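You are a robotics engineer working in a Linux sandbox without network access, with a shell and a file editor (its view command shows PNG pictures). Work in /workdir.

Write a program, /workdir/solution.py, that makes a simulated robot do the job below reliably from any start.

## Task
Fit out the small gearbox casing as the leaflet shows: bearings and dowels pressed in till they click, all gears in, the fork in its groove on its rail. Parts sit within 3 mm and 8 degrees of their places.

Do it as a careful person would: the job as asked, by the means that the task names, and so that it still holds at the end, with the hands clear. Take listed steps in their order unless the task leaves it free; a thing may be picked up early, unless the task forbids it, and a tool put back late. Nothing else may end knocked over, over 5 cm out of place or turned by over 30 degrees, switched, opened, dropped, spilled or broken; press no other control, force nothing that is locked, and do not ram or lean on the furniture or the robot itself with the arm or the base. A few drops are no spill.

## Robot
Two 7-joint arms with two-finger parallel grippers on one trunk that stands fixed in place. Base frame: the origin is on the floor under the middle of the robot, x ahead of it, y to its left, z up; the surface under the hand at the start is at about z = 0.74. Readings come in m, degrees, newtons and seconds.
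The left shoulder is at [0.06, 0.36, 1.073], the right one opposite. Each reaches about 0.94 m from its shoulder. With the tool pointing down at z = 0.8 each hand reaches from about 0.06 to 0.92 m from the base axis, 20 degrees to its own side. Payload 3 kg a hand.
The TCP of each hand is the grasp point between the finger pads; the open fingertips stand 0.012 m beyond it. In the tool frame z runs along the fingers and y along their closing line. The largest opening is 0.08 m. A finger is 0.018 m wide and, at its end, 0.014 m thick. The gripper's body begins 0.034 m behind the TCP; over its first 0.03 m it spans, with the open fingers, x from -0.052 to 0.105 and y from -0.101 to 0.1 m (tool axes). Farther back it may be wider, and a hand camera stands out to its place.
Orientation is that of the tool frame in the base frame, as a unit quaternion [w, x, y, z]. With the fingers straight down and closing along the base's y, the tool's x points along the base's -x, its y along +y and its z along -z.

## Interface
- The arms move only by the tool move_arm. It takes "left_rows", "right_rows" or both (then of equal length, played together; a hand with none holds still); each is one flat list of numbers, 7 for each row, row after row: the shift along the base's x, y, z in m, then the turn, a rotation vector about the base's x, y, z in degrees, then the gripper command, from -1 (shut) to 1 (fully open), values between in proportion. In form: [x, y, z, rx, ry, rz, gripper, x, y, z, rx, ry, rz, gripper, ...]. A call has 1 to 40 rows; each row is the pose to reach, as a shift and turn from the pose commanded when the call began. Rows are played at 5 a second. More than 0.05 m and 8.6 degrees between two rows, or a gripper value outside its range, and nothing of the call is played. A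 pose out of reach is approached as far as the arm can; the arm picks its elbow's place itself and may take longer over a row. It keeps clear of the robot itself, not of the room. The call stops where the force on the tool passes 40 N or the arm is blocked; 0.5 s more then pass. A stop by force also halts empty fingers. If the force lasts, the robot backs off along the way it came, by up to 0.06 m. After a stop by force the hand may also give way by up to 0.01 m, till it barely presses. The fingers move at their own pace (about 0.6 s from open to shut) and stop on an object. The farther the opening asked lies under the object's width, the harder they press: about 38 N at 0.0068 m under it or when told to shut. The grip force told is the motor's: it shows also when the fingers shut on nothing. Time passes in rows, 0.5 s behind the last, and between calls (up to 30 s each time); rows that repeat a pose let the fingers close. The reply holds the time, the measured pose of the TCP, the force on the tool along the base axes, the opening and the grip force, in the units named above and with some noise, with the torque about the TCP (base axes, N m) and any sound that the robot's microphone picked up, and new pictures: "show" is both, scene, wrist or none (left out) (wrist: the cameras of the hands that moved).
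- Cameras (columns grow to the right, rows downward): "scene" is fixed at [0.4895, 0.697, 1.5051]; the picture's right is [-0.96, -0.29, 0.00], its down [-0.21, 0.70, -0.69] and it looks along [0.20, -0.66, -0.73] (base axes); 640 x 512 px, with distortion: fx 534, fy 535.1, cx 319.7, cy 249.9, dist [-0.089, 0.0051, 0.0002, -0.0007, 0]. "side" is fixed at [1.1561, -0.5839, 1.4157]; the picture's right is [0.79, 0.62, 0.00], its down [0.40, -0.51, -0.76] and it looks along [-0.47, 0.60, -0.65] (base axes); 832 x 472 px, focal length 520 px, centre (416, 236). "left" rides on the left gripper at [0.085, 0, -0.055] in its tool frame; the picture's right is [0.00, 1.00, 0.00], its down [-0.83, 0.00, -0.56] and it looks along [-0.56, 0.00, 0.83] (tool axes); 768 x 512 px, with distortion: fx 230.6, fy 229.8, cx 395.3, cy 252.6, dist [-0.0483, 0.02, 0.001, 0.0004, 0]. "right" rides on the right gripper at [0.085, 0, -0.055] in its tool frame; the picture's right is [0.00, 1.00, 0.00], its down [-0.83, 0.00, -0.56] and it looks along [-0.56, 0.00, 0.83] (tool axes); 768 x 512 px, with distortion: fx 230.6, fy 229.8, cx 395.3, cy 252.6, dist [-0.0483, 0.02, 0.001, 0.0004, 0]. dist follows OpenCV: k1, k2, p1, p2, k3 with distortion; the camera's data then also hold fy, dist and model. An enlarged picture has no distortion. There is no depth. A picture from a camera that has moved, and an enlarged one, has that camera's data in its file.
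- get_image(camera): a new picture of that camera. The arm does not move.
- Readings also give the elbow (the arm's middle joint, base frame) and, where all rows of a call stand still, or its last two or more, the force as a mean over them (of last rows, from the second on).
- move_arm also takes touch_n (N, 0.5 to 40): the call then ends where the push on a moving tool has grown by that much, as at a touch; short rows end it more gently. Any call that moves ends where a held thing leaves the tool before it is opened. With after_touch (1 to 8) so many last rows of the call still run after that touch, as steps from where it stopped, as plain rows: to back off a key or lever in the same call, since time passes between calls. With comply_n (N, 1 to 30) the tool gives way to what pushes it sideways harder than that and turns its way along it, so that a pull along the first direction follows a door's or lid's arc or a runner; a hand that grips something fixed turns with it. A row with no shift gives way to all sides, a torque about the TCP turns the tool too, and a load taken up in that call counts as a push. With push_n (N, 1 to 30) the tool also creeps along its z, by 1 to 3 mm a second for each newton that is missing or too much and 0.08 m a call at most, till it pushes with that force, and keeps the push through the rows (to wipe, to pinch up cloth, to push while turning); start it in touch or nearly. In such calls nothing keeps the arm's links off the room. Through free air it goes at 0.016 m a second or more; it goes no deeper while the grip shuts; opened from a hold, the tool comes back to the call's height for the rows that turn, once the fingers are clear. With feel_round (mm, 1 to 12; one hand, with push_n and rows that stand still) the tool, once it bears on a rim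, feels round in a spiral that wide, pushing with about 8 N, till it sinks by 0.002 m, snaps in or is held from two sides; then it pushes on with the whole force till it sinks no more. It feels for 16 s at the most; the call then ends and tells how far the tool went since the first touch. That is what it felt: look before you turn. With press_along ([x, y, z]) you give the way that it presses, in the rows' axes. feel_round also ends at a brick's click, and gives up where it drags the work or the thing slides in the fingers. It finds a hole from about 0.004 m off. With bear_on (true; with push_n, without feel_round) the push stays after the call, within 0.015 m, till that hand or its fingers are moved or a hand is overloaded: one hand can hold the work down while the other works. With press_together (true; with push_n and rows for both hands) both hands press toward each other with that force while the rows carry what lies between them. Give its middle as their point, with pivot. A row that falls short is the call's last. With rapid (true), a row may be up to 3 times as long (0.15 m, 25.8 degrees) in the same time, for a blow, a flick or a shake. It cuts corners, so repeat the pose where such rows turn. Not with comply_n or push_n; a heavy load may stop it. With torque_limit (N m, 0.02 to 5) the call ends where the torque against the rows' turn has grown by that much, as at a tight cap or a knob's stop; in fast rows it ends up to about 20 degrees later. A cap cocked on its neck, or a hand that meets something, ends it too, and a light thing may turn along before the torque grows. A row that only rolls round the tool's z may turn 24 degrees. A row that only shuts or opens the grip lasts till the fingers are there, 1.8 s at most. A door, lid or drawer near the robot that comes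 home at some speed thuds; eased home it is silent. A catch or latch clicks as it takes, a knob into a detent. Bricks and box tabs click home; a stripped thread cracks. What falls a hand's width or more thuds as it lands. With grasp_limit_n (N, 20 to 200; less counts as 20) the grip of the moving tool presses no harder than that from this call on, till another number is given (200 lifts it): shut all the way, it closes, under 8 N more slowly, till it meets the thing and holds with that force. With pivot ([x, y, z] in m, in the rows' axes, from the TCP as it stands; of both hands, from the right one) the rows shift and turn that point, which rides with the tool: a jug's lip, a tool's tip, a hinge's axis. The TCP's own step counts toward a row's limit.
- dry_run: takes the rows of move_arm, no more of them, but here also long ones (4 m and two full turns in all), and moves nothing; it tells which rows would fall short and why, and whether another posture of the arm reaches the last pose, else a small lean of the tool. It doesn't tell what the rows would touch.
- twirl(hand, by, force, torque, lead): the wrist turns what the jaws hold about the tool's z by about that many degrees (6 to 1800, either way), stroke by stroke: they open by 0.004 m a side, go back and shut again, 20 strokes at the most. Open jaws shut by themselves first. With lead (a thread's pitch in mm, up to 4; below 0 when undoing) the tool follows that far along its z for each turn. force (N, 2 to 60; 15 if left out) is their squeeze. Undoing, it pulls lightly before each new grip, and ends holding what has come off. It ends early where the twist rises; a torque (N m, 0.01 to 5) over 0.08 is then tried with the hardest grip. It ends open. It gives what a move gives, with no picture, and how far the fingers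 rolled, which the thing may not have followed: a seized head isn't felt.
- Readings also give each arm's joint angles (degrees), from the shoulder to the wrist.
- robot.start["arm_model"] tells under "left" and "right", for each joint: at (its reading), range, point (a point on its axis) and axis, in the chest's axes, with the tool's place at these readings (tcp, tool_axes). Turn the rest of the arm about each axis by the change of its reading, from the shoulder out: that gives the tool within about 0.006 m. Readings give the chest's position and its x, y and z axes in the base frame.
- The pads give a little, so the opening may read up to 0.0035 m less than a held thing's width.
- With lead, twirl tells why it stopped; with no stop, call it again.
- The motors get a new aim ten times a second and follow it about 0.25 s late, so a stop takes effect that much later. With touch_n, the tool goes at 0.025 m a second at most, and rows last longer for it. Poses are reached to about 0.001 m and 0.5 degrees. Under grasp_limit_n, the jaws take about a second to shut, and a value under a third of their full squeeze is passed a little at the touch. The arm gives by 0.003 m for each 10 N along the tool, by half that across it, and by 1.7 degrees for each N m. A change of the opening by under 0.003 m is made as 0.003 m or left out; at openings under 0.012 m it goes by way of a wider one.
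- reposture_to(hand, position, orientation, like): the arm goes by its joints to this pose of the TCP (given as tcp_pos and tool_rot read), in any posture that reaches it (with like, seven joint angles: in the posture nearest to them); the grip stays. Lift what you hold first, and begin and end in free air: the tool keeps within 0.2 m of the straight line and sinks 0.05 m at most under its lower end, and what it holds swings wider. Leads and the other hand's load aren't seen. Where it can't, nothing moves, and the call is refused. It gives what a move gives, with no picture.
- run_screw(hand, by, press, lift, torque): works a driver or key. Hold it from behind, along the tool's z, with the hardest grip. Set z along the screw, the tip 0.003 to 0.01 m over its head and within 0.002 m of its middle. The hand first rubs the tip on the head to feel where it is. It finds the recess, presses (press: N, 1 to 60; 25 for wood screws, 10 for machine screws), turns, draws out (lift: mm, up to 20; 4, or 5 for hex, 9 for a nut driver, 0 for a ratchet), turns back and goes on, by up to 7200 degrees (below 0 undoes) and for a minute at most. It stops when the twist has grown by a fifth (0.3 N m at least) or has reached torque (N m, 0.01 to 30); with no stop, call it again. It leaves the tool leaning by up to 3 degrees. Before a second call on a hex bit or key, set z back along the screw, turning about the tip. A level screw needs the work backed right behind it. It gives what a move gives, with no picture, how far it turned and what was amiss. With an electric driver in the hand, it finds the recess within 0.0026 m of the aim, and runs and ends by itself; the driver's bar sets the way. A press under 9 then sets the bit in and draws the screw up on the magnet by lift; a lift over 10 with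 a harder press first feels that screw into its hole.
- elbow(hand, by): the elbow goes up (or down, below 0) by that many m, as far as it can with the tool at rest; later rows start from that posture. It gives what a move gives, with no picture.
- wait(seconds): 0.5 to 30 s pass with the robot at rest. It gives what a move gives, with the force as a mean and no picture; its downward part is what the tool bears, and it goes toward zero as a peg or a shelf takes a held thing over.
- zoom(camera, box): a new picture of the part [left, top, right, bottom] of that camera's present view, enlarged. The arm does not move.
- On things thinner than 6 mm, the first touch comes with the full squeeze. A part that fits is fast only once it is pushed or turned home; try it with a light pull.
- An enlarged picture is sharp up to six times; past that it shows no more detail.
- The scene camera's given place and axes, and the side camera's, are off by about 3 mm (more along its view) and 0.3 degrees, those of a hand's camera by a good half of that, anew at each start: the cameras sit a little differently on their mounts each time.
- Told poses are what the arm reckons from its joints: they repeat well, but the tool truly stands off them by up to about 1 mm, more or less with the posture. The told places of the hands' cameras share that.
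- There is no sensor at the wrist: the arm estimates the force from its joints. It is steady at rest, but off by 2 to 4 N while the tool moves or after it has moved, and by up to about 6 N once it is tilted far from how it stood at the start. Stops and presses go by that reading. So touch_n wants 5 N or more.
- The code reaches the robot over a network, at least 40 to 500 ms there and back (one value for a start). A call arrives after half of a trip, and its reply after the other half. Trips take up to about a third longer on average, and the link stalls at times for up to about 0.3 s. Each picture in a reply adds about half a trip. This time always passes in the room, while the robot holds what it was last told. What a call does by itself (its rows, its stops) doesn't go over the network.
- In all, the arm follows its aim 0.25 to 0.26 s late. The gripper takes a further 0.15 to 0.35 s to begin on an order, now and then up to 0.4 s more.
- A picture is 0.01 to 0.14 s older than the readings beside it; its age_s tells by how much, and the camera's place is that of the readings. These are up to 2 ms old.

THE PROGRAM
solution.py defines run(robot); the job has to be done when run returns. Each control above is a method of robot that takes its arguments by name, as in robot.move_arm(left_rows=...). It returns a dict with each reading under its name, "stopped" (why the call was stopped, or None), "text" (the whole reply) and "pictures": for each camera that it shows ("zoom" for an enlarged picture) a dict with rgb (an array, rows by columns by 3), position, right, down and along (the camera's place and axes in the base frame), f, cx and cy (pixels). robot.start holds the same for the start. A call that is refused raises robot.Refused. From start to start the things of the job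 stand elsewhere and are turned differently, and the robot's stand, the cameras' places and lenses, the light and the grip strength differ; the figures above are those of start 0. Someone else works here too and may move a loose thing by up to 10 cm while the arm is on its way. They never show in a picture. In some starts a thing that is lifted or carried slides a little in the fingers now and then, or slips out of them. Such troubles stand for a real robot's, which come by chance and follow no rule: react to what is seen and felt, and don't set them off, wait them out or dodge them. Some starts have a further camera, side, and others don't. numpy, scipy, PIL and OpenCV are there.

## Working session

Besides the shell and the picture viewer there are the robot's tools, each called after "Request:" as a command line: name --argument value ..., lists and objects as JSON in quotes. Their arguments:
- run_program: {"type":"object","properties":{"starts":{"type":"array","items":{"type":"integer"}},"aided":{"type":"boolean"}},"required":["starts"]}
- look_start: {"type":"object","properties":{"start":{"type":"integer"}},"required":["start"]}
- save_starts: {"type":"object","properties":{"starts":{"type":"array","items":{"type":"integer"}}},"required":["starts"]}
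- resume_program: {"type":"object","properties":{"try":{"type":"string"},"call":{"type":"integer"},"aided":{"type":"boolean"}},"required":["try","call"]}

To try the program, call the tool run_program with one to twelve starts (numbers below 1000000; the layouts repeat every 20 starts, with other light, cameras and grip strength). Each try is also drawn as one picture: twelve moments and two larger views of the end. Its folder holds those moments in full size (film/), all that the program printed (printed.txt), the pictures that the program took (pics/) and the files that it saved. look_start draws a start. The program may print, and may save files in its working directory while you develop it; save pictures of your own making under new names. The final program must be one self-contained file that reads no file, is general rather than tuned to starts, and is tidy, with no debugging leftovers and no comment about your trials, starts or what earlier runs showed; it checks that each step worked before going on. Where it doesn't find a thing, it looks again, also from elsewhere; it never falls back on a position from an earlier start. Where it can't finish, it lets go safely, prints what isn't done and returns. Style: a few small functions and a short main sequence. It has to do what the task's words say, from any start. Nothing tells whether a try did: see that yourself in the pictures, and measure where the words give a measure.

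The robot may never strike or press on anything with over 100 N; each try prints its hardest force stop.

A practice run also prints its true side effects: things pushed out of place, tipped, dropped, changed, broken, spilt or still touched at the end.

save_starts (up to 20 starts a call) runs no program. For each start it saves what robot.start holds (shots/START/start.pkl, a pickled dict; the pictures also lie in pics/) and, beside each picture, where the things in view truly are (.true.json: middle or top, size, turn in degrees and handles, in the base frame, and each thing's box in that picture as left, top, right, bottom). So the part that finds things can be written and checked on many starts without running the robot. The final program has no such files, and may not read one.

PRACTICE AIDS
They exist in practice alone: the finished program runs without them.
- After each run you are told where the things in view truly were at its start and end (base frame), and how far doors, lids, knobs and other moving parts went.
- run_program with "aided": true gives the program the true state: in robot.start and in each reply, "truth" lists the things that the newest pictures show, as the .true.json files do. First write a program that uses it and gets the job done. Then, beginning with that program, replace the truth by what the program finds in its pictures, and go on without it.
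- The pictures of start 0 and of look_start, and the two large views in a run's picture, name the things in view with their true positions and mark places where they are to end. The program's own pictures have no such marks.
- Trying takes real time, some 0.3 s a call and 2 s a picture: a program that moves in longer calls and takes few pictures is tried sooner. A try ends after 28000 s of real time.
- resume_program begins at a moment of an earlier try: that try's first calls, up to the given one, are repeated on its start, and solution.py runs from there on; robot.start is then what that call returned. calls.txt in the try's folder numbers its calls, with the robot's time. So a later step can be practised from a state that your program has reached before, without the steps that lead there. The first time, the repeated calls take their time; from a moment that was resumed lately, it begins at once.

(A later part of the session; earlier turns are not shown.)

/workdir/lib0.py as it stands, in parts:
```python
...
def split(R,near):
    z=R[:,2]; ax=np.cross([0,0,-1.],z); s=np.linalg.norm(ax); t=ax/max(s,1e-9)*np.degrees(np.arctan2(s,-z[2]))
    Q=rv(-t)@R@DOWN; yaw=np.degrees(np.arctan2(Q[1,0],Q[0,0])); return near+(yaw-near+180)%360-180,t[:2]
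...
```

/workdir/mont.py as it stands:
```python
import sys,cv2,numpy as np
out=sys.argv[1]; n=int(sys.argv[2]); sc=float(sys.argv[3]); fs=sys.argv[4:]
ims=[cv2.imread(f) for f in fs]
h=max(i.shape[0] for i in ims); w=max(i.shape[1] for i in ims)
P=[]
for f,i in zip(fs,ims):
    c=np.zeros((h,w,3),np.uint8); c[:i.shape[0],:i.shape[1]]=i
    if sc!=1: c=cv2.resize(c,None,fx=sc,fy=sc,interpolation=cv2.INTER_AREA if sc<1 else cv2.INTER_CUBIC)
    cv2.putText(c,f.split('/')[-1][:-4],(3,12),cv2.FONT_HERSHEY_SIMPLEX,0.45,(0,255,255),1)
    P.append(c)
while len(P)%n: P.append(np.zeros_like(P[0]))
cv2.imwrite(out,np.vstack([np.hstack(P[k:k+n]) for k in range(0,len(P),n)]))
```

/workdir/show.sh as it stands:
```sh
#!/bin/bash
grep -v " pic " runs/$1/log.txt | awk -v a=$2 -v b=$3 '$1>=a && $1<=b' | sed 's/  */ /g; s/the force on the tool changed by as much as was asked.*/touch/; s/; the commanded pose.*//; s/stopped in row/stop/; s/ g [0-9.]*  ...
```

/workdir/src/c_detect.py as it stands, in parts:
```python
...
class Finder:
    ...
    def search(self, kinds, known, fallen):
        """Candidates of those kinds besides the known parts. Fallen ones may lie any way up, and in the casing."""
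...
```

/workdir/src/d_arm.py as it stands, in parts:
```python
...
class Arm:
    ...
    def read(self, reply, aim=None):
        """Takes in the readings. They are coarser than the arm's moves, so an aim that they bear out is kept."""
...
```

View /workdir/m1.png

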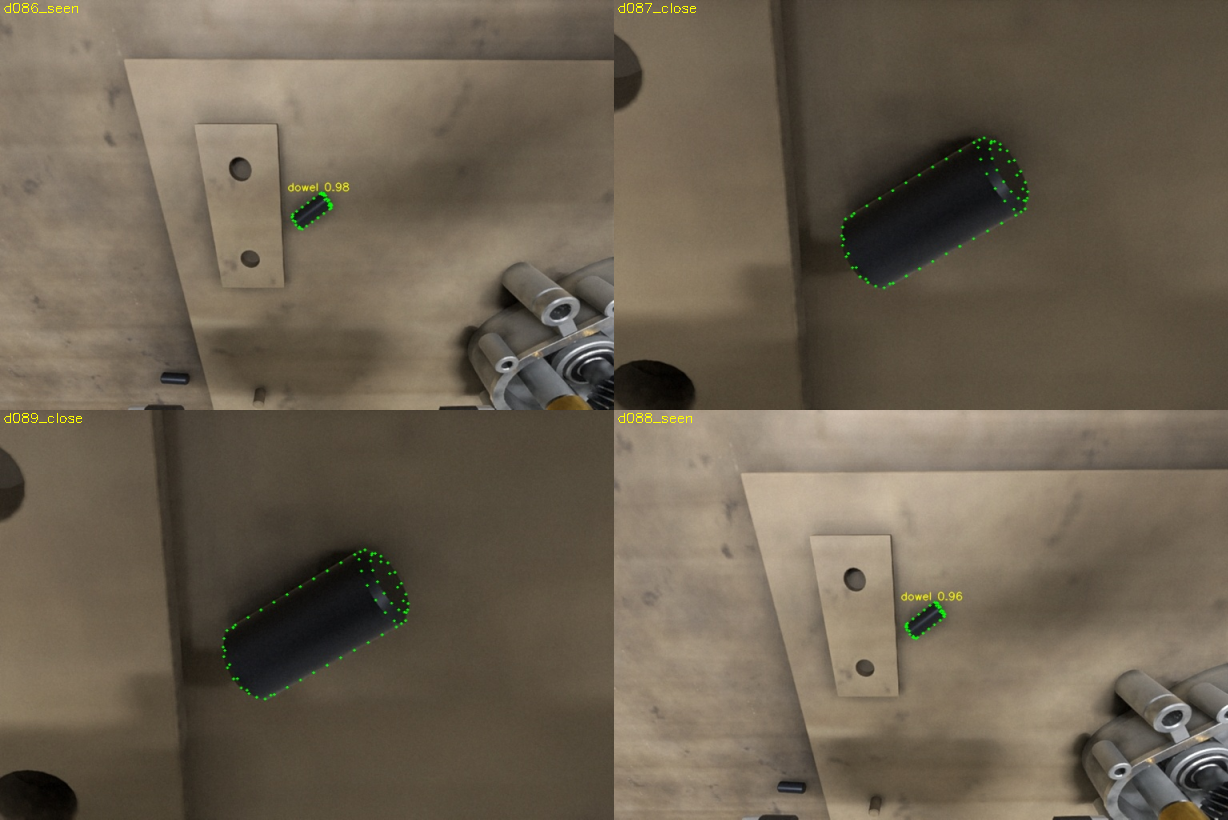

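```bash
cd /workdir && cat ins.py; python ins.py 019 dowel | cut -c1-220 | head -90
```

```text
"""insertion episodes: python ins.py 019 dowel"""
import sys,glob,re
for d in sorted(glob.glob('runs/%s_*'%sys.argv[1])):
    L=[l for l in open(d+'/log.txt').read().split('\n') if ' pic ' not in l]; seat=''; plan=''
    for i,l in enumerate(L):
        if '=====' in l: seat=l.split('=====')[1].strip()
        if ' plan ' in l: plan=' '.join(l.split()[3:4]+l.split()[6:8]+l.split()[9:11])
        if ' over est' in l and re.search(sys.argv[2],seat):
            out=[]; h=[x for x in L[i-3:i] if 'hand est' in x]
            m=re.search(r'est-true (\(.*?\)) true tilt (\S+)',h[0]) if h else None
            for x in L[i+1:i+7]:
                e=re.search(r'err \((\S+) (\S+) (\S+)\) (\S+) F \((\S+) (\S+) (\S+)\)',x)
                if e: out.append(('FEEL' if 'feel_round' in x else 'push' if 'push_n' in x else 'low')+'(%.1f %.1f %.1f|%.0f %.0f %.0f)'%tuple(float(e.group(k)) for k in(1,2,3,5,6,7))+('S' if 'stopped' in x else '')+('*' if 'snap' in x else ''))
                if ' depth' in x: out.append('d%.1f'%float(x.split()[-1].strip(')'))); break
            if len(sys.argv)<4 or len(out)>2: print(d[-2:],l.split()[0],plan,m and m.group(1),m and m.group(2)[:-3],*out)
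42 458 r place(y-75 t75) near boss (-0.47 0.21 1.53) 179 low(-0.2 -0.3 1.9|1 -1 6) d1.9
42 491 l place(y0 t0) far dowel (0.46 0.45 0.98) 179 low(0.5 -0.0 5.4|-3 3 12) FEEL(-1.4 1.3 -5.3|3 -0 2)S d0.1
42 566 r place(y-75 t80) near dowel (0.09 -0.42 1.61) 0 low(0.1 -0.2 2.2|-2 -1 10) FEEL(0.0 -1.2 -1.5|-0 -1 2)S d0.8
45 602 r place(y180 t85) near boss (0.33 -0.01 0.65) 0 low(-0.2 -0.3 2.5|-1 -3 7) FEEL(-1.5 0.2 -2.3|-0 -2 0)S d0.2
45 650 l place(y-15 t0) far dowel (0.05 -0.02 1.50) 1 low(-0.4 0.2 3.7|-2 1 6) FEEL(-0.9 0.7 -6.4|1 -0 -0)S* d-2.7
45 728 r place(y-60 t70) near dowel (1.77 -0.53 0.67) 180 low(-0.0 -0.1 1.6|-2 -2 6) d1.6
47 412 r place(y120 t60) far dowel (-2.27 4.96 -2.10) 162 low(-0.4 1.5 3.8|-2 1 10) FEEL(-1.4 1.0 -3.7|1 1 3)S d0.1
47 485 r place(y-75 t85) near dowel (0.59 -0.71 -0.14) 0 low(0.3 -0.5 2.3|1 -4 7) FEEL(0.1 -0.2 -2.4|3 -2 -0)S d-0.1
48 466 l place(y-135 t80) near boss (-1.20 -0.02 0.75) 180 low(0.1 -0.4 2.6|-3 3 6) FEEL(0.0 0.3 -3.5|-2 3 1)S d-0.8
48 502 l place(y15 t10) far dowel (-1.03 0.50 0.84) 179 low(0.4 0.3 2.8|-1 2 4) FEEL(-1.9 0.8 -2.4|-4 0 -1)S d0.4
48 572 r place(y-75 t80) near dowel (1.23 -0.28 0.70) 180 low(0.3 -0.7 2.5|3 -7 7) FEEL(-0.6 0.0 -2.0|5 -4 -2)S d0.5
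52 492 r place(y180 t75) near boss (-1.15 -1.27 1.63) 180 low(-0.6 -0.3 3.3|0 -2 8) FEEL(-0.6 -0.7 -1.1|2 -0 0)S d2.2
52 509 r place(y180 t75) near boss (-0.93 -1.20 1.00) 179 low(0.1 0.1 3.0|2 -2 10) FEEL(-1.2 -1.0 -2.9|3 -2 2)S d0.1
52 555 l place(y45 t0) far dowel (0.21 0.18 0.84) 179 low(-0.3 -0.1 3.1|-2 1 6) FEEL(-2.7 -0.1 -2.5|-1 2 3)S d0.6
52 620 l place(y-180 t75) near dowel (-0.80 0.81 1.54) 0 low(-0.5 -0.1 2.9|1 2 8) FEEL(0.6 -0.5 -1.5|3 1 -0)S d1.4
53 432 r place(y-75 t75) near boss (-0.06 -0.57 1.09) 0 low(-0.0 -0.8 2.2|1 0 6) FEEL(0.1 -0.9 -2.6|2 2 1)S d-0.4
53 474 l place(y-120 t0) far dowel (1.00 2.05 1.18) 2 low(0.5 0.4 3.4|-1 0 6) FEEL(-1.3 0.9 -2.5|1 -1 0)S d0.9
53 525 r place(y-75 t80) near dowel (-0.73 -0.26 0.97) 1 low(0.4 -0.6 2.4|-0 -1 8) FEEL(-0.9 0.2 -1.4|-0 1 -1)S d1.0
54 918 r place(y-75 t75) near boss (-0.37 -2.31 1.63) 179 low(0.4 -0.3 3.0|0 -1 9) FEEL(-0.7 0.0 -1.2|4 1 -0)S d1.8
54 962 l place(y-195 t0) far dowel (0.18 0.18 1.24) 180 low(0.4 -0.2 2.8|-2 0 5) FEEL(1.3 -1.0 -1.7|-0 -0 -0)S d1.1
54 1085 r place(y-75 t80) near dowel (-0.18 -0.88 1.28) 0 low(0.3 -0.4 3.2|5 1 -2)S low(0.3 -0.5 3.2|3 -1 6) FEEL(0.1 -0.4 -1.8|2 1 1)S d1.4
55 487 r place(y-75 t75) near boss (-0.25 -0.01 1.43) 0 low(0.1 -0.4 2.2|1 -3 7) FEEL(0.2 -0.5 -2.7|2 -2 2)S d-0.5
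55 532 l place(y-195 t0) far dowel (1.65 0.26 1.40) 1 low(0.7 -0.2 3.3|-1 1 6) FEEL(-1.8 0.2 -3.0|3 -0 -0)S d0.3
55 582 r place(y-75 t85) near dowel (-0.62 0.28 0.47) 0 low(-0.1 -0.3 2.0|2 -3 7) FEEL(-0.3 0.4 -3.8|4 -2 2)S d-1.8
56 473 r place(y-75 t75) near boss (-0.93 -0.39 1.25) 179 low(1.0 -0.5 2.7|-2 -3 5) FEEL(-0.2 -1.4 -2.6|-0 -2 -1)S d0.1
56 515 l place(y-120 t0) far dowel (0.48 1.10 0.59) 178 low(0.3 -0.0 2.9|-2 3 8) FEEL(-1.8 0.6 -3.6|-2 2 1)S d-0.7
56 575 r place(y-75 t85) near dowel (-0.94 -0.69 0.87) 179 low(0.8 -0.8 2.7|-1 -1 6) FEEL(-0.7 -0.4 -4.1|0 -0 -2)S d-1.4
58 455 r place(y180 t75) near boss (-1.07 -0.08 1.61) 179 low(-0.2 0.5 2.9|-6 0 5) FEEL(-0.3 -0.9 -0.9|-3 2 -2)S d2.0
58 472 r place(y180 t75) near boss (-1.68 -0.15 1.46) 179 low(-0.1 -0.2 3.3|-5 0 6) FEEL(-0.2 -0.6 -1.3|-2 2 -3)S d2.0
58 491 r place(y180 t75) near boss (-3.13 -0.21 0.46) 179 low(-0.3 0.1 4.6|-5 -0 -3)S low(-0.2 0.2 4.6|-6 0 -3)S FEEL(-2.0 -1.2 -5.3|-4 1 -1)S d-0.7
58 538 l place(y-120 t0) far dowel (1.33 1.60 0.91) 180 low(0.4 -0.3 3.2|-2 3 7) FEEL(-1.1 0.6 -3.3|-2 1 1)S d-0.1
58 592 r place(y-75 t80) near dowel (-0.53 -1.04 -0.06) 180 low(0.6 -0.0 3.1|-4 -3 9) FEEL(-0.9 0.9 -3.7|-2 1 1)S d-0.6
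```

```bash
cd /workdir && ./show.sh 019_start54 150 275 210
```

```text
 150 hold 0.98 shift (0.35 0.04 -0.11) rot (-0.03 0.38 0.12) w 29.90
 150 hand est (626.0 -92.1 826.2) tilt 0.00 low 62.43 est-true (-0.05 -1.06 0.24) true tilt 0.00
 150 refit (-0.07 -0.05 0.11) 0.11 0.22 0.56
 154 mv r 8 touch_n at (624.4 -91.7 802.4) err (-0.14 0.08 0.32) 0.00 F (-1.20 0.90 -0.40) w 29.90 
 154 hold 1.06 shift (0.13 0.01 -0.10) rot (-0.03 -0.17 -0.02) w 29.90
 154 hand est (624.6 -91.8 791.1) tilt 0.00 low 27.13 est-true (-0.39 -0.81 0.08) true tilt 0.00
 154 refit (0.01 0.04 0.24) 0.07 0.22 0.54
 156 over est (624.7 -91.8 784.0) tilt 0.00 low 19.87
 158 mv r 5 touch_n at (624.4 -91.5 788.5) err (-0.20 0.47 0.41) 0.00 F (-1.20 0.10 3.20) w 29.90 
 158 depth (0.00 0.00 0.00)
 161 check 1.29 (-0.20 -0.08 0.49) 0.35
 161 check est (624.5 -92.0 776.0) tilt 0.35 low 11.79 est-true (-0.46 -0.96 -0.04) true tilt 0.00
 166 mv r 5 touch_n at (625.3 -92.3 794.8) err (0.53 -0.40 0.87) 0.00 F (-1.50 -0.30 1.40) w 0.00 
 168 mv r 6 push_n at (625.8 -91.8 792.9) err (0.50 0.50 -1.90) 0.00 F (-4.50 -3.20 18.9) w 0.00 
 170 mv r 10 push_n at (626.0 -92.1 791.9) err (0.20 -0.30 -1.00) 0.00 F (-7.6 -4.70 29.6) w 0.00 heard: snap
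 170 press 0.17 True
 171 mv r 2 at (623.3 -92.1 808.6) err (-1.47 -0.20 -13.8) 0.00 F (-0.70 0.90 0.20) w 0.00 
 173 ===== ring magnet
 175 seen ring magnet 0.95 (-125.2 33.5 26.2) t19
 175 plan 1.5 r pick(y8 t9) place(y0 t10) -> ring magnet contact 6.5
 178 close ring magnet 0.45 (-0.35 0.25 -2.96) 20.08
 178 !! the ring magnet is no longer where it was seen
 180 ===== ring magnet
 181 seen selector rail 0.98 (-94.3 160.9 99.6) t0; ring magnet 0.82 (-125.3 33.4 26.6) t19
 181 plan 1.5 r pick(y8 t9) place(y0 t10) -> ring magnet contact 6.5
 184 close ring magnet 0.49 (-0.23 0.46 -3.47) 17.51
 184 !! the ring magnet is no longer where it was seen
 186 ===== ring magnet
 187 seen selector rail 0.99 (-93.9 161.1 99.4) t0; ring magnet 0.72 (-125.2 33.3 26.9) t18
 187 plan 1.4 r pick(y9 t8) place(y0 t10) -> ring magnet contact 6.5
 189 close ring magnet 0.49 (-0.21 0.41 -3.59) 16.64
 189 !! the ring magnet is no longer where it was seen
 191 ===== ring magnet
 198 seen selector fork 1.04 (-76.1 -360.4 15.4) t18; dowel 0.94 (0.07 -295.6 16.9) t90
 201 seen dowel 1.20 (0.38 -295.3 17.0) t89; ring magnet 0.91 (-123.4 35.3 21.6) t2
 206 seen 
 210 seen selector fork 1.04 (-75.9 -360.3 16.1) t18; dowel 0.75 (0.04 -295.6 16.8) t91
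 213 seen dowel 1.20 (0.56 -294.9 17.2) t89; ring magnet 0.91 (-118.0 29.4 25.3) t37
 216 seen 
 221 seen selector fork 1.07 (-76.0 -360.2 15.8) t18; dowel 0.69 (0.01 -295.5 16.9) t90
 224 seen dowel 1.20 (0.60 -294.7 17.6) t89; ring magnet 0.83 (-123.3 35.4 21.5) t2
 227 seen 
 232 seen selector fork 1.04 (-76.0 -360.2 15.9) t18; dowel 0.75 (0.05 -295.6 17.0) t91
 235 seen dowel 1.25 (0.43 -294.8 17.8) t89; ring magnet 0.83 (-118.0 29.6 25.4) t37
 243 seen 
 251 seen selector fork 1.06 (-75.9 -360.2 16.1) t18; dowel 0.74 (0.12 -295.6 17.7) t90
 254 seen dowel 1.21 (0.43 -294.5 17.8) t89; ring magnet 0.72 (-123.1 35.0 21.7) t3
 259 seen 
 259 !! no ring magnet was found
 261 ===== ring magnet
 264 seen selector fork 1.07 (-75.7 -360.0 16.1) t18; dowel 0.74 (0.20 -295.5 17.7) t91
 268 seen ring magnet 1.24 (-123.5 35.3 21.4) t2; dowel 1.18 (0.34 -294.5 17.9) t89
 271 seen ring magnet 0.88 (-123.1 34.6 21.6) t3
 271 plan 1.4 r pick(y214 t3) place(y180 t0) -> ring magnet contact 6.0
 273 close ring magnet 1.10 (0.83 -0.24 0.86) 0.30
 273 part est (502.2 -11.5 757.1) tilt 0.00 low 1.15 est-true (0.24 -0.54 0.13) true tilt 0.00
 273 plan 1.1 r pick(y210 t0) place(y180 t0) -> ring magnet contact 6.5
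```

```bash
cd /workdir && grep " pic " runs/019_start54/log.txt | awk '$1>=173 && $1<=275' | awk '{print $1,$3}' | tr '\n' ' '; cd runs/019_start54; python ../../mont.py ../../m1.png 3 0.62 $(grep " pic " log.txt | awk '($1>=173 && $1<=185) || $1==213 || $1==271' | awk '{print $3".jpg"}')
```

```text
175 d029_seen 178 d030_close 181 d031_seen 184 d032_close 187 d033_seen 189 d034_close 198 d035_seen 201 d036_seen 206 d037_seen 210 d038_seen 213 d039_seen 216 d040_seen 221 d041_seen 224 d042_seen 227 d043_seen 232 d044_seen 235 d045_seen 243 d046_seen 251 d047_seen 254 d048_seen 259 d049_seen 264 d050_seen 268 d051_seen 271 d052_seen 273 d053_close 
```

View /workdir/m1.png

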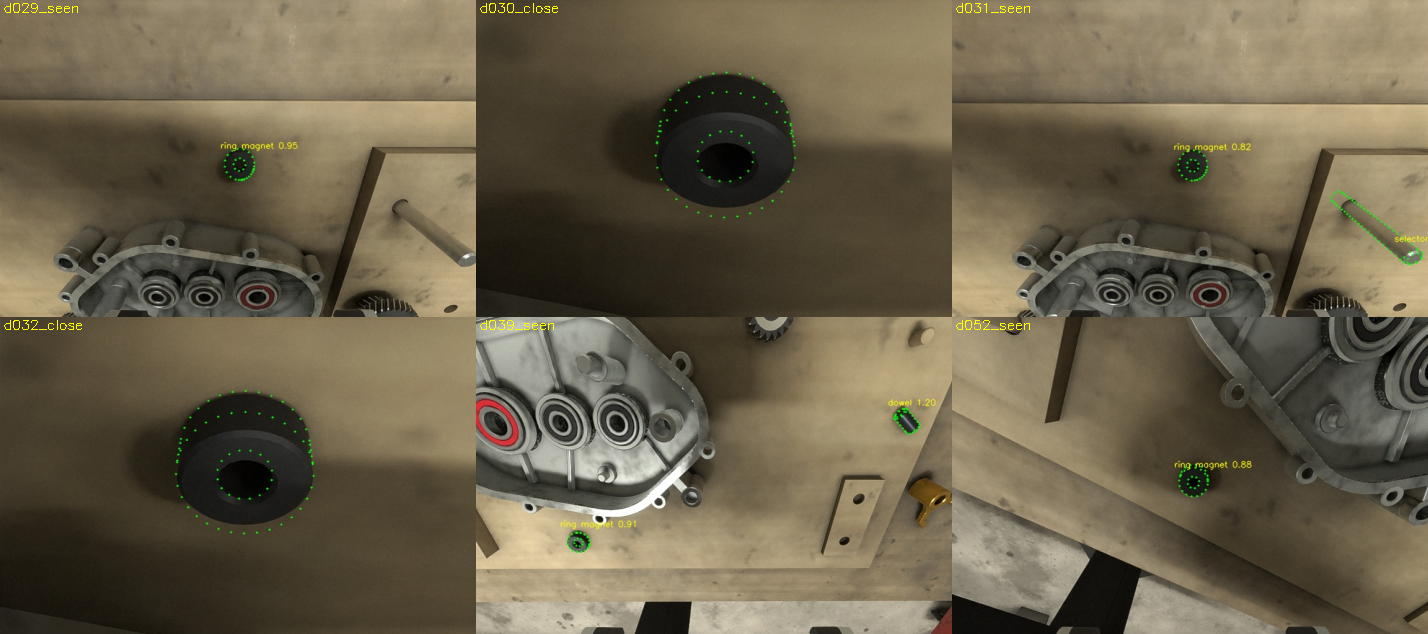

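```bash
cd /workdir && cat > ins2.py <<'E'
import sys,glob,re
for d in sorted(glob.glob('runs/%s_*'%sys.argv[1])):
    L=[l for l in open(d+'/log.txt').read().split('\n') if ' pic ' not in l]; seat=''
    for i,l in enumerate(L):
        if '=====' in l: seat=l.split('=====')[1].strip()
        if ' depth' in l and re.search(sys.argv[2],seat):
            out=[]
            for x in L[i+1:i+14]:
                if '=====' in x: break
                m=re.search(r'check est \((\S+) (\S+) (\S+)\) tilt (\S+).*est-true \((\S+) (\S+) (\S+)\) true tilt (\S+)',x)
                if m: out.append('true z %.1f tilt %s'%(float(m.group(3))-float(m.group(7)),m.group(8)))
                e=re.search(r'at \(\S+ \S+ (\S+)\) err \((\S+) (\S+) (\S+)\) (\S+) F \((\S+) (\S+) (\S+)\)',x)
                if e and ('push_n' in x or 'touch_n' in x): out.append('%s z%s F%s%s'%('push' if 'push_n' in x else 'low',e.group(1),e.group(8),'*' if 'snap' in x else ''))
                if ' press ' in x: out.append(' '.join(x.split()[1:]))
            print(d[-2:],l.split()[0],seat,'d',l.split()[-1][:-1],'|',' | '.join(out))
E
python ins2.py 019 dowel; python ins.py 019 'bearing|magnet|wheel|shaft|gear|rail' x | cut -c1-240
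```

```text
42 460 far dowel d 1.87 | true z 802.0 tilt 180.00
42 502 far dowel d 0.12 | true z 801.0 tilt 176.00 | low z825.3 F2.30 | push z820.8 F17.9* | press 0.27 True
42 575 near dowel d 0.75 | true z 801.0 tilt 3.00 | low z825.2 F-0.80 | push z820.4 F17.3* | press 0.00 True
45 613 far dowel d 0.19 | true z 801.0 tilt 4.00
45 665 far dowel d -2.70 | true z 798.0 tilt 2.00 | low z825.5 F1.60 | push z820.9 F18.4 | press 0.25 True
45 730 near dowel d 1.64 | true z 803.0 tilt 178.00 | low z826.3 F2.60 | push z819.9 F16.0* | press 0.04 True
47 419 far dowel d 0.05 | true z 804.0 tilt 170.00 | low z826.8 F3.50 | push z824.2 F16.8 | push z823.4 F30.2 | press 3.65 False
47 495 near dowel d -0.12 | true z 800.0 tilt 1.00 | low z824.4 F0.60 | push z819.9 F17.2* | press 0.35 True
48 474 far dowel d -0.85 | true z 801.0 tilt 179.00
48 514 far dowel d 0.43 | true z 801.0 tilt 179.00 | low z825.0 F1.80 | push z820.4 F16.9* | press 0.14 True
48 582 near dowel d 0.52 | true z 801.0 tilt 179.00 | low z824.1 F2.30 | push z820.0 F17.7* | press 0.67 True
52 499 far dowel d 2.20 | low z822.8 F1.90 | low z810.7 F10.1 | push z807.8 F2.10
52 519 far dowel d 0.15 | true z 800.0 tilt 177.00
52 566 far dowel d 0.58 | true z 801.0 tilt 176.00 | low z825.2 F-0.50 | push z820.6 F17.1* | press 0.25 True
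52 627 near dowel d 1.41 | true z 800.0 tilt 2.00 | low z824.8 F-0.50 | push z821.3 F18.0* | press 1.34 True
53 441 far dowel d -0.41 | true z 800.0 tilt 3.00
53 484 far dowel d 0.91 | true z 801.0 tilt 3.00 | low z825.9 F1.30 | push z820.2 F16.5* | press 0.18 True
53 534 near dowel d 1.02 | true z 801.0 tilt 1.00 | low z824.8 F1.20 | push z820.0 F18.3* | press -0.01 True
54 927 far dowel d 1.80 | true z 801.0 tilt 178.00
54 974 far dowel d 1.13 | true z 802.0 tilt 176.00 | low z825.4 F0.90 | push z824.4 F18.1 | push z824.4 F29.1 | press 3.85 False
54 1093 near dowel d 1.43 | true z 801.0 tilt 1.00 | low z824.2 F0.70 | push z820.0 F18.1* | press 0.57 True
55 497 far dowel d -0.54 | true z 800.0 tilt 1.00
55 542 far dowel d 0.31 | true z 801.0 tilt 6.00 | low z825.1 F0.90 | push z820.3 F16.1* | press -0.08 True
55 594 near dowel d -1.80 | true z 799.0 tilt 2.00 | low z824.9 F-0.60 | push z820.3 F17.2* | press 0.20 True
56 482 far dowel d 0.13 | true z 801.0 tilt 177.00
56 527 far dowel d -0.71 | true z 800.0 tilt 177.00 | low z824.3 F2.20 | push z819.4 F18.2* | press -0.06 True
56 587 near dowel d -1.37 | true z 799.0 tilt 179.00 | low z824.5 F0.40 | push z820.1 F18.2* | press 0.35 True
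58 463 far dowel d 2.03 | low z822.4 F-2.60 | low z810.4 F5.8 | push z809.1 F-2.90
58 481 far dowel d 2.04 | low z822.8 F-2.90 | low z812.9 F-3.10 | low z812.9 F-2.90 | push z807.6 F-0.60
58 499 far dowel d -0.73 | true z 802.0 tilt 175.00
58 549 far dowel d -0.13 | true z 801.0 tilt 178.00 | low z824.7 F0.50 | push z820.1 F17.4* | press 0.26 True
58 604 near dowel d -0.64 | true z 800.0 tilt 177.00 | low z824.5 F0.50 | push z820.1 F18.8* | press 0.34 True
42 412 r place(y30 t0) selector rail (-0.89 0.52 -0.10) 0 low(0.2 -0.1 -0.3|-1 1 -0) low(0.3 0.6 -0.0|-1 1 0) low(0.2 0.4 0.1|-1 1 -0) d0.0
45 137 r place(y60 t0) middle bearing (0.49 -0.08 0.47) 0 low(0.7 -0.1 3.5|-3 -2 6) FEEL(-0.1 0.9 -3.1|1 1 -1)S d0.4
45 384 l place(y-150 t50) layshaft contact (1.75 1.30 0.06) 8 low(1.3 -0.4 17.5|1 0 -4)S low(-0.8 0.1 -0.1|0 -2 -4) d0.0
45 557 l place(y-30 t0) selector rail (0.92 -0.22 0.93) 1 low(0.3 -0.2 -0.1|-2 1 -2) low(0.8 -0.2 1.0|0 1 -0) low(-0.5 -0.2 -0.0|-0 0 -1) d0.0
47 373 r place(y-45 t0) selector rail (-0.30 -0.01 0.19) 1 low(0.3 0.2 0.2|1 0 0) low(0.5 0.1 -0.2|0 1 1) low(0.5 0.1 -0.2|0 1 1) d0.0
48 427 r place(y-0 t0) selector rail (0.62 -0.11 -0.46) 0 low(-0.4 -0.2 -0.4|-0 -2 0) low(0.1 0.3 -0.2|0 1 1) low(0.0 0.3 -0.2|1 0 1) d0.0
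50 113 r place(y60 t0) middle bearing (-0.44 0.87 0.70) 0 low(0.1 0.3 2.5|-2 -1 5) FEEL(-3.0 -0.1 -2.0|-0 0 0)S d0.5
50 166 r place(y-45 t10) middle bearing (-0.40 0.67 0.42) 0 low(-0.7 0.3 5.2|1 1 -3)S low(0.5 0.2 5.0|1 1 -3)S FEEL(-4.6 -2.1 -4.8|0 1 0)S d0.2
51 501 l place(y-45 t0) selector rail (0.03 -1.16 0.40) 0 low(0.6 -0.1 0.3|-1 0 1) low(0.5 0.2 0.3|-2 1 1) low(0.6 0.2 0.2|-2 1 1) d0.0
52 118 l place(y75 t0) red bearing (-0.61 0.79 0.61) 0 low(0.7 0.3 4.3|-1 1 -1)S low(0.6 0.4 0.7|-1 2 2) d0.7
52 156 l place(y60 t0) middle bearing (-0.04 0.30 0.66) 0 low(0.5 -0.3 3.5|-4 4 8) FEEL(-1.4 0.1 -2.6|-0 2 2)S d0.9
52 450 l place(y0 t0) selector rail (0.78 0.57 -0.34) 0 low(0.1 0.1 -0.2|0 1 0) low(0.5 0.2 0.3|1 -1 -1) low(0.5 0.2 0.3|1 -0 -1) d0.0
53 95 r place(y75 t0) red bearing (-0.26 -0.39 0.10) 0 low(0.4 0.4 4.4|-5 -3 7) FEEL(-0.5 -0.8 -3.6|2 0 0)S d0.8
53 395 r place(y0 t0) selector rail (-1.09 -1.00 -0.62) 0 low(0.1 0.0 -0.3|-0 0 -0) low(0.1 0.0 0.0|0 1 1) low(0.1 0.0 0.0|0 1 1) d0.0
54 848 r place(y90 t10) selector rail (0.32 -2.19 0.45) 1 low(-0.1 -0.3 -0.2|-1 2 -0) low(-0.2 -0.2 0.7|-2 1 3) low(-0.2 -0.2 0.7|-1 2 2) d0.0
55 424 r place(y-45 t0) selector rail (-1.24 0.35 0.75) 1 low(0.1 -0.4 0.2|-0 -1 -1) low(-0.2 -0.1 0.1|1 -1 -1) d0.0
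56 409 r place(y0 t0) selector rail (-0.87 -0.37 -0.42) 0 low(-0.1 -0.4 0.2|0 0 0) low(-0.2 -0.4 0.4|1 -2 1) low(-0.2 -0.9 0.3|0 -3 1) d0.0
58 410 l place(y0 t0) selector rail (0.48 0.09 -0.15) 1 low(0.3 0.3 0.3|-0 1 -0) low(0.3 0.2 0.3|1 1 2) low(0.2 0.2 0.3|1 1 2) d0.0
```

```bash
cd /workdir && grep -v " pic " runs/019_start50/log.txt | awk '$1>=105 && $1<=200' | sed 's/  */ /g' | cut -c1-420; echo; ./show.sh 019_start54 958 1060 180
```

```text
 108 hold 0.98 shift (0.42 -0.07 0.42) rot (0.05 0.30 -0.25) w 30.80
 108 hand est (575.0 -93.5 826.3) tilt 0.62 low 61.76 est-true (0.01 0.49 0.34) true tilt 0.00
 108 refit (0.01 0.37 -0.10) -0.21 0.18 0.53
 111 mv r 8 touch_n at (574.4 -94.3 802.3) err (-0.13 -0.18 -0.67) 0.00 F (0.40 0.40 0.80) w 30.80 g 33.40 q [14,31,12,120,-13,30,-25] 
 111 hold 1.01 shift (0.06 -0.01 -0.04) rot (0.07 -0.08 0.02) w 30.80
 111 hand est (574.6 -94.1 790.7) tilt 0.00 low 26.35 est-true (-0.44 0.87 0.70) true tilt 0.00
 111 refit (0.15 -0.07 0.05) -0.21 0.15 0.52
 113 over est (574.9 -94.0 784.2) tilt 0.00 low 19.84
 114 mv r 5 touch_n at (574.7 -94.1 791.4) err (0.13 0.28 2.52) 0.00 F (-1.50 -0.70 5.4) w 30.80 g 33.10 q [15,32,11,120,-14,28,-23] 
 128 mv r 5 push_n,feel_round,press_along at (571.7 -94.2 789.4) err (-3.00 -0.10 -2.00) 0.00 F (-0.40 0.30 0.30) w 30.80 g 33.00 q [15,33,12,120,-14,29,-24] the right tool went since the first touch: [-0.0029, 0.0002, -0.0016] | stopped in row 5 (right hand): the force on the tool passed its limit at 40 N (the readings are from after the stop); the commanded pose is now the me
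 128 depth (-2.87 0.18 0.52)
 131 check 0.47 (-0.36 0.10 0.00) 0.34
 131 check est (574.5 -93.9 775.7) tilt 0.34 low 11.31 est-true (2.51 0.06 -0.25) true tilt 0.00
 131 ===== middle bearing
 135 seen small bearing 1.09 (-3.50 0.92 41.1) t2
 135 plan 2.5 r pick(y90 t8) place(y-30 t10) -> middle bearing contact 2.5
 139 close small bearing 1.11 (0.30 -0.19 -0.84) 0.58
 139 part est (571.7 -93.1 775.9) tilt 0.00 low 11.54 est-true (-0.33 0.92 -0.12) true tilt 0.00
 139 plan none
 139 !! there is no room to take the small bearing
 141 ===== middle bearing
 145 seen small bearing 1.10 (-3.28 0.99 40.7) t1
 145 plan none
 145 !! there is no room to take the small bearing
 147 ===== middle bearing
 148 seen small bearing 1.11 (-3.38 0.96 40.8) t2
 148 plan 2.3 r pick(y-60 t2) place(y135 t0) -> middle bearing contact 3.0
 152 close small bearing 1.15 (0.47 -0.64 -0.21) 0.32
 152 part est (571.5 -93.1 777.3) tilt 0.00 low 12.96 est-true (-0.45 0.94 1.30) true tilt 0.00
 152 plan 2.1 r pick(y-60 t10) place(y-45 t10) -> middle bearing contact 2.5
 157 mv r 6 touch_n at (571.5 -93.1 790.1) err (0.36 -0.11 0.58) 0.00 F (0.60 -0.80 1.40) w 37.60 g 0.10 q [22,32,4,119,15,30,72] 
 160 hold 1.04 shift (0.38 0.01 -1.06) rot (0.02 0.48 -0.03) w 30.80
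 160 hand est (575.1 -94.6 825.6) tilt 0.10 low 61.15 est-true (-0.87 0.39 0.59) true tilt 0.00
 160 refit (0.91 -0.10 -0.46) -0.12 0.09 0.21
 164 mv r 8 touch_n at (575.2 -93.1 805.6) err (0.65 0.62 0.48) 0.00 F (-0.50 0.70 0.20) w 30.80 g 33.20 q [21,31,5,118,11,35,61] 
 164 hold 1.12 shift (0.27 0.00 -0.27) rot (0.02 -0.07 0.02) w 30.80
 164 hand est (575.6 -93.3 791.4) tilt 0.00 low 27.00 est-true (-0.40 0.67 0.42) true tilt 0.00
 164 refit (0.50 0.15 -1.08) -0.00 0.02 0.23
 166 over est (574.9 -94.0 784.2) tilt 0.00 low 19.87
 167 mv r 5 touch_n at (573.7 -93.2 795.6) err (-0.66 0.30 5.2) 0.00 F (1.10 1.10 -3.20) w 30.80 g 32.70 q [21,32,5,117,11,34,61] stopped in row 5 (right hand): the force on the tool changed by as much as was asked; the commanded pose now lies on the row's line, as far along as t
 169 mv r 4 touch_n at (574.9 -93.3 795.4) err (0.54 0.20 4.97) 0.00 F (0.60 0.70 -3.00) w 30.80 g 32.60 q [21,32,5,117,11,34,61] stopped in row 4 (right hand): the force on the tool changed by as much as was asked; the commanded pose now lies on the row's line, as far along as t
 179 mv r 5 push_n,feel_round,press_along at (570.3 -95.4 790.6) err (-4.60 -2.10 -4.80) 0.00 F (0.50 0.70 0.20) w 30.80 g 32.90 q [21,32,5,118,12,33,61] the right tool went since the first touch: [-0.0045, -0.0021, -0.0049] | stopped in row 5 (right hand): it sank and bears again, or is held from two sides; the commanded pose is now the measured one
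 179 depth (-4.06 -1.90 0.17)
 182 check 0.50 (-0.70 0.25 -0.45) 0.36
 182 check est (574.2 -93.7 775.3) tilt 0.36 low 10.85 est-true (3.17 2.26 -0.71) true tilt 0.00
 182 ===== middle bearing
 185 seen small bearing 1.08 (-4.36 -0.47 40.7) t2
 185 plan 2.8 r pick(y-45 t9) place(y30 t10) -> middle bearing contact 2.5
 189 close small bearing 1.16 (0.25 -0.81 -0.17) 0.44
 189 part est (570.3 -94.7 777.0) tilt 0.00 low 12.69 est-true (-0.68 1.30 1.03) true tilt 0.00
 189 plan none
 189 !! there is no room to take the small bearing
 191 ===== middle bearing
 193 seen reverse gear 1.07 (-123.1 -107.1 24.7) t2; small bearing 0.97 (-73.0 -169.0 19.9) t2; dowel 1.14 (-29.6 -301.9 14.6) t91
 193 plan none
 193 !! there is no room to take the small bearing
 195 ===== middle bearing
 199 seen small bearing 1.10 (-4.36 -0.67 40.7) t3
 199 plan 2.6 r pick(y-43 t9) place(y30 t10) -> middle bearing contact 3.0

 961 mv l 8 touch_n at (685.8 41.4 832.1) err (-0.15 -0.24 -0.50) 0.00 F (0.50 -0.20 0.30) w 8.60 
 961 hold 1.16 shift (-0.06 0.03 0.03) rot (0.04 -0.12 0.01) w 8.60
 961 hand est (686.2 41.2 816.2) tilt 0.00 low 53.99 est-true (0.18 0.18 1.24) true tilt 180.00
 961 refit (0.25 0.12 0.39) -0.05 0.23 0.48
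 962 over est (686.4 41.4 809.9) tilt 0.00 low 47.23
 964 mv l 6 touch_n at (686.3 41.5 819.8) err (0.36 -0.17 2.83) 0.00 F (-1.70 0.50 4.80) w 8.60 
 974 mv l 5 FEEL at (687.6 40.5 818.1) err (1.30 -1.00 -1.70) 0.00 F (-0.30 -0.10 -0.50) w 8.60 went: [0.0011, -0.001, -0.0016] | stop 5 (left hand): it sank and bears again, or is
 974 depth (1.66 -1.17 1.13)
 977 check 0.94 (0.24 -0.71 0.75) 1.62
 977 check est (686.6 40.7 801.6) tilt 1.62 low 38.87 est-true (-1.38 -0.30 -0.40) true tilt 176.00
 981 mv l 5 touch_n at (686.4 41.4 825.4) err (0.37 -0.31 -0.25) 0.00 F (0.20 0.10 0.90) w 0.00 
 983 mv l 6 push_n at (688.1 41.0 824.4) err (1.77 -0.41 -0.95) 0.00 F (-3.40 1.90 18.1) w 0.00 
 986 mv l 10 push_n at (688.1 41.0 824.4) err (0.30 -0.20 -0.30) 0.00 F (-5.7 4.50 29.1) w 0.00 
 986 press 3.85 False
 987 mv l 2 at (685.4 41.4 836.7) err (-0.93 -0.01 -17.2) 0.00 F (-0.80 -0.40 -0.60) w 0.00 
 988 !! the far dowel did not click
 991 ===== far dowel
 995 mv l 5 touch_n at (686.4 41.4 825.4) err (0.07 0.29 0.05) 0.00 F (-0.20 -1.20 0.30) w 0.00 
 997 mv l 6 push_n at (687.3 41.0 823.8) err (0.97 -0.41 -1.55) 0.00 F (-6.1 4.00 17.9) w 0.00 
 999 mv l 10 push_n at (687.3 41.0 823.8) err (0.30 0.00 -0.40) 0.00 F (-10.0 6.2 31.0) w 0.00 
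 999 press 3.25 False
 1000 mv l 2 at (686.1 41.4 837.2) err (-0.23 -0.01 -16.7) 0.00 F (0.30 -1.10 -0.10) w 0.00 
 1002 !! the far dowel did not click
 1005 ===== far dowel
 1008 mv l 5 touch_n at (686.4 41.4 825.4) err (-0.13 0.39 -0.05) 0.00 F (-0.70 -0.30 0.50) w 0.00 
 1010 mv l 6 push_n at (686.5 41.6 823.4) err (0.17 0.19 -1.95) 0.00 F (-6.7 6.0 17.1) w 0.00 
 1013 mv l 10 push_n at (686.5 41.6 823.4) err (0.00 0.00 -0.40) 0.00 F (-9.7 7.6 29.5) w 0.00 
 1013 press 2.85 False
 1014 mv l 2 at (685.8 41.7 837.2) err (-0.53 0.29 -16.7) 0.00 F (-0.10 -1.00 -1.30) w 0.00 
 1015 !! the far dowel did not click
 1018 ===== far dowel
 1022 mv l 5 touch_n at (686.4 41.4 825.4) err (-0.33 -0.01 0.45) 0.00 F (0.20 -1.10 1.10) w 0.00 
 1024 mv l 6 push_n at (686.6 41.3 823.0) err (0.27 -0.11 -2.35) 0.00 F (-7.0 3.80 17.5) w 0.00 
 1027 mv l 10 push_n at (686.6 41.3 823.0) err (0.30 0.00 -0.40) 0.00 F (-11.4 7.9 28.9) w 0.00 
 1027 press 2.45 False
 1028 mv l 2 at (685.9 41.3 838.0) err (-0.43 -0.11 -15.9) 0.00 F (-0.30 -1.40 -0.70) w 0.00 
 1029 !! the far dowel did not click
 1032 ===== far dowel
 1036 mv l 5 touch_n at (686.4 41.4 825.4) err (-0.23 -0.11 0.25) 0.00 F (-0.30 -0.80 0.90) w 0.00 
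 1038 mv l 6 push_n at (686.8 41.5 822.3) err (0.47 0.09 -3.05) 0.00 F (-8.3 4.30 17.5) w 0.00 
 1040 mv l 10 push_n at (687.9 40.8 820.6) err (1.10 -0.70 -1.70) 0.00 F (-6.7 5.6 28.0) w 0.00 heard: snap
 1040 press 0.05 True
 1042 mv l 2 at (684.8 42.3 839.0) err (-1.53 0.89 -14.9) 0.00 F (0.40 -1.30 -0.80) w 0.00 
 1043 ===== near dowel
 1053 seen dowel 1.13 (-26.1 -196.2 14.5) t91
 1053 plan 3.3 r pick(y145 t4) place(y-75 t85) -> near dowel contact 12.0
 1060 close dowel 1.22 (-0.11 0.24 2.08) 90.14
 1060 part est (597.6 -240.1 757.1) tilt 90.00 low -0.34 est-true (-0.41 -1.12 0.11) true tilt 90.00
 1060 plan 2.8 r pick(y145 t10) place(y-75 t80) -> near dowel contact 13.0
```

```bash
cd /workdir && grep -n "===== selector fork" runs/019_start55/log.txt runs/019_start52/log.txt runs/019_start45/log.txt; ./show.sh 019_start55 352 402 190; echo; ./show.sh 019_start52 372 395 190
```

```text
runs/019_start55/log.txt:250:  346 ===== selector fork
runs/019_start52/log.txt:253:  377 ===== selector fork
runs/019_start52/log.txt:264:  393 ===== selector fork
runs/019_start45/log.txt:278:  478 ===== selector fork
runs/019_start45/log.txt:289:  494 ===== selector fork
 354 seen selector fork 0.90 (34.0 -334.9 24.4) t35
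 354 plan 1.0 r pick(y-36 t5) place(y90 t30) -> selector fork contact 16.5
 357 close selector fork 0.71 (-0.61 0.21 1.68) 34.29
 357 part est (710.2 -379.9 757.9) tilt 34.34 low -0.24 est-true (-0.79 0.12 -0.10) true tilt 34.00
 357 plan 0.8 r pick(y-36 t4) place(y90 t30) -> selector fork contact 16.5
 361 mv r 6 touch_n at (701.4 -373.5 777.4) err (-0.01 -0.65 0.18) 0.00 F (1.40 -0.70 -1.10) w 26.70 
 368 hold 0.91 shift (-0.07 -0.01 -0.20) rot (-0.01 0.98 0.03) w 19.80
 368 hand est (676.4 -141.1 877.6) tilt 0.65 low 104.50 est-true (-0.57 -0.06 -0.40) true tilt 1.00
 368 refit (-1.44 -0.30 0.01) -0.07 0.02 0.43
 372 mv r 8 touch_n at (674.8 -160.7 853.3) err (0.20 0.47 -0.14) 0.00 F (1.50 -0.80 -0.20) w 19.80 
 372 hold 1.06 shift (0.10 -0.04 -0.06) rot (-0.03 0.81 0.08) w 19.80
 372 hand est (675.1 -140.0 842.3) tilt 0.83 low 69.30 est-true (-0.90 0.05 -0.69) true tilt 1.00
 372 refit (-0.08 0.28 -0.05) -0.04 0.05 0.38
 374 mv r 4 touch_n at (674.8 -160.6 837.7) err (0.07 -0.28 0.24) 0.00 F (0.80 -0.40 -0.70) w 19.80 
 378 mv r 16 touch_n at (675.5 -144.2 838.2) err (0.75 -11.6 0.54) 0.00 F (-0.40 -2.90 -2.40) w 19.80 heard: pop | stop 14 (right hand): touch
 379 mv r 7 touch_n at (675.3 -144.3 838.2) err (0.55 -11.7 0.54) 0.00 F (-0.30 -3.00 -1.90) w 19.80 heard: snap | stop 5 (right hand): touch
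 381 mv r 7 comply_n at (673.4 -136.4 837.1) err (-1.35 -3.78 -0.56) 0.00 F (1.00 -1.70 -4.50) w 19.80 heard: pop, pop, pop
 384 mv r 8 at (675.5 -161.0 838.2) err (0.77 -0.38 0.54) 0.00 F (0.30 0.70 -1.90) w 19.80 heard: snap, snap
 384 !! again: the fork did not go into its groove
 387 hold 1.05 shift (0.08 0.07 -0.08) rot (0.00 0.28 0.03) w 19.80
 387 hand est (674.8 -139.9 877.8) tilt 0.00 low 104.57 est-true (-0.20 0.05 -1.22) true tilt 3.00
 387 refit (0.25 1.21 0.06) 0.00 0.02 0.43
 391 mv r 8 touch_n at (675.0 -159.5 853.4) err (0.48 -0.66 0.37) 0.00 F (1.40 -1.40 -0.70) w 19.80 
 391 hold 0.97 shift (0.13 0.15 0.02) rot (-0.04 0.09 0.09) w 19.80
 391 hand est (675.4 -139.6 843.2) tilt 0.00 low 69.90 est-true (-0.55 0.42 -0.77) true tilt 3.00
 391 refit (0.16 0.04 -0.06) 0.03 0.06 0.37
 394 mv r 4 touch_n at (674.9 -159.6 837.9) err (-0.42 0.57 0.40) 0.00 F (0.80 -1.40 -1.30) w 19.80 
 397 mv r 15 touch_n at (674.9 -131.6 837.9) err (-0.40 0.57 -0.60) 0.00 F (1.60 -2.20 -3.70) w 19.80 
 401 check 0.96 (-0.81 0.04 0.50) 0.72
 401 check est (674.4 -111.2 826.2) tilt 0.72 low 53.21 est-true (-0.59 -0.20 0.24) true tilt 0.00
 401 ===== selector rail

 374 mv l 12 touch_n at (626.4 59.4 855.8) err (0.79 -0.06 0.39) 0.00 F (0.00 0.40 -2.20) w 14.00 
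 374 depth (0.00 0.00 0.00)
 377 check 1.24 (0.01 0.05 -0.58) 0.33
 377 check est (624.9 59.4 811.7) tilt 0.33 low 0.89 est-true (-0.12 0.37 -0.30) true tilt 0.00
 377 ===== selector fork
 384 seen selector fork 0.95 (56.1 -265.9 30.1) t5; dowel 1.12 (8.1 -291.0 16.6) t92; dowel 1.22 (37.9 -390.1 5.2) t89
 384 plan 0.9 r pick(y-60 t5) place(y-60 t0) -> selector fork contact 8.5
 388 close selector fork 0.80 (-0.59 0.08 0.75) 5.84
 388 part est (680.1 -155.7 764.9) tilt 5.60 low -13.18 est-true (0.07 -1.72 -0.09) true tilt 5.00
 388 plan 0.7 r pick(y-60 t6) place(y-60 t0) -> selector fork contact 13.5
 392 mv r 6 touch_n at (680.8 -174.2 782.0) err (0.80 0.47 3.92) 0.00 F (-0.30 0.40 7.1) w 26.50 
 392 !! the fingers met something on the way down
 393 mv r 4 at (680.0 -174.5 819.9) err (-0.80 -0.30 -4.10) 0.00 F (1.20 -0.10 -1.20) w 26.70 
 393 ===== selector fork
```

```bash
cd /workdir && cat > ins3.py <<'E'
import sys,glob,re
for d in sorted(glob.glob('runs/%s_*'%sys.argv[1])):
    L=[l for l in open(d+'/log.txt').read().split('\n') if ' pic ' not in l]
    I=[i for i,l in enumerate(L) if '===== selector fork' in l]
    if not I: continue
    J=[i for i,l in enumerate(L) if '===== selector rail' in l] or [len(L)]
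    S=L[I[-1]:J[0]]; out=[]
    for x in S:
        if ' plan ' in x: p=' '.join(x.split()[3:4]+x.split()[6:8])
    for x in S:
        m=re.search(r'(hand|check) est \((\S+) (\S+) (\S+)\) tilt (\S+).*est-true \((\S+) (\S+) (\S+)\) true tilt (\S+)',x)
        if m and (m.group(1)=='check' or float(m.group(4))<860): out.append('%s dz%s t%s/%s'%(m.group(1),m.group(8),m.group(5),m.group(9)[:-3]))
        e=re.search(r'mv . (\d+) \S+ at \(\S+ \S+ (\S+)\) err \((\S+) (\S+) (\S+)\) (\S+) F \((\S+) (\S+) (\S+)\)',x)
        if e and int(e.group(1))>12: out.append('slide ez%s F(%s %s %s)%s'%(e.group(5),e.group(7),e.group(8),e.group(9),x[x.find('heard'):][:14] if 'heard' in x else ''))
    print(d[-2:],p,' | '.join(out))
E
python ins3.py 019; python ins3.py 018; grep -c "pop" runs/01[5-9]_*/log.txt | grep -v ":0"; cd runs/019_start55;  python ../../mont.py ../../m1.png 2 0.8 $(grep " pic " log.txt | awk '($1==372) || $1==391' | awk '{print $3".jpg"}')
```

```text
42 r place(y75 t0) hand dz0.37 t0.00/0 | slide ez-0.15 F(1.80 0.80 -0.90) | check dz1.36 t0.65/1
45 r place(y75 t0) hand dz0.18 t0.00/0 | slide ez-0.14 F(-0.70 -1.00 -2.30) | check dz1.06 t0.17/0
47 r place(y-90 t20) hand dz-1.05 t0.00/1 | slide ez-0.64 F(2.20 -0.70 -0.10) | check dz-1.08 t1.64/2
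48 r place(y-75 t20) hand dz-0.98 t0.00/2 | slide ez-0.70 F(2.10 -3.30 -2.40) | check dz-1.17 t0.28/0
51 r place(y90 t20) hand dz-0.08 t0.00/0 | slide ez-0.00 F(0.60 2.40 0.60) | check dz0.30 t0.99/1
52 r place(y90 t10) hand dz0.33 t0.00/1 | slide ez-0.01 F(1.20 -0.90 -1.50) | check dz0.39 t0.46/0
53 r place(y-60 t0) hand dz0.01 t0.00/0 | slide ez-0.03 F(-1.00 -0.40 -0.40) | check dz-0.36 t0.41/0
54 r place(y75 t20) hand dz0.12 t0.00/1 | slide ez-0.02 F(-0.50 -0.20 -0.70) | check dz-0.03 t2.10/2
55 r place(y90 t30) hand dz-0.69 t0.83/1 | slide ez0.54 F(-0.40 -2.90 -2.40)heard: pop | s | hand dz-0.77 t0.00/3 | slide ez-0.60 F(1.60 -2.20 -3.70) | check dz0.24 t0.72/0
56 r place(y60 t0) hand dz1.17 t0.00/1 | slide ez0.07 F(-4.70 -2.10 -0.70) | check dz0.49 t1.75/2
58 r place(y90 t20) hand dz0.34 t0.00/0 | slide ez-0.89 F(-0.50 0.00 -2.00) | check dz0.28 t0.49/0
runs/019_start55/log.txt:2
```

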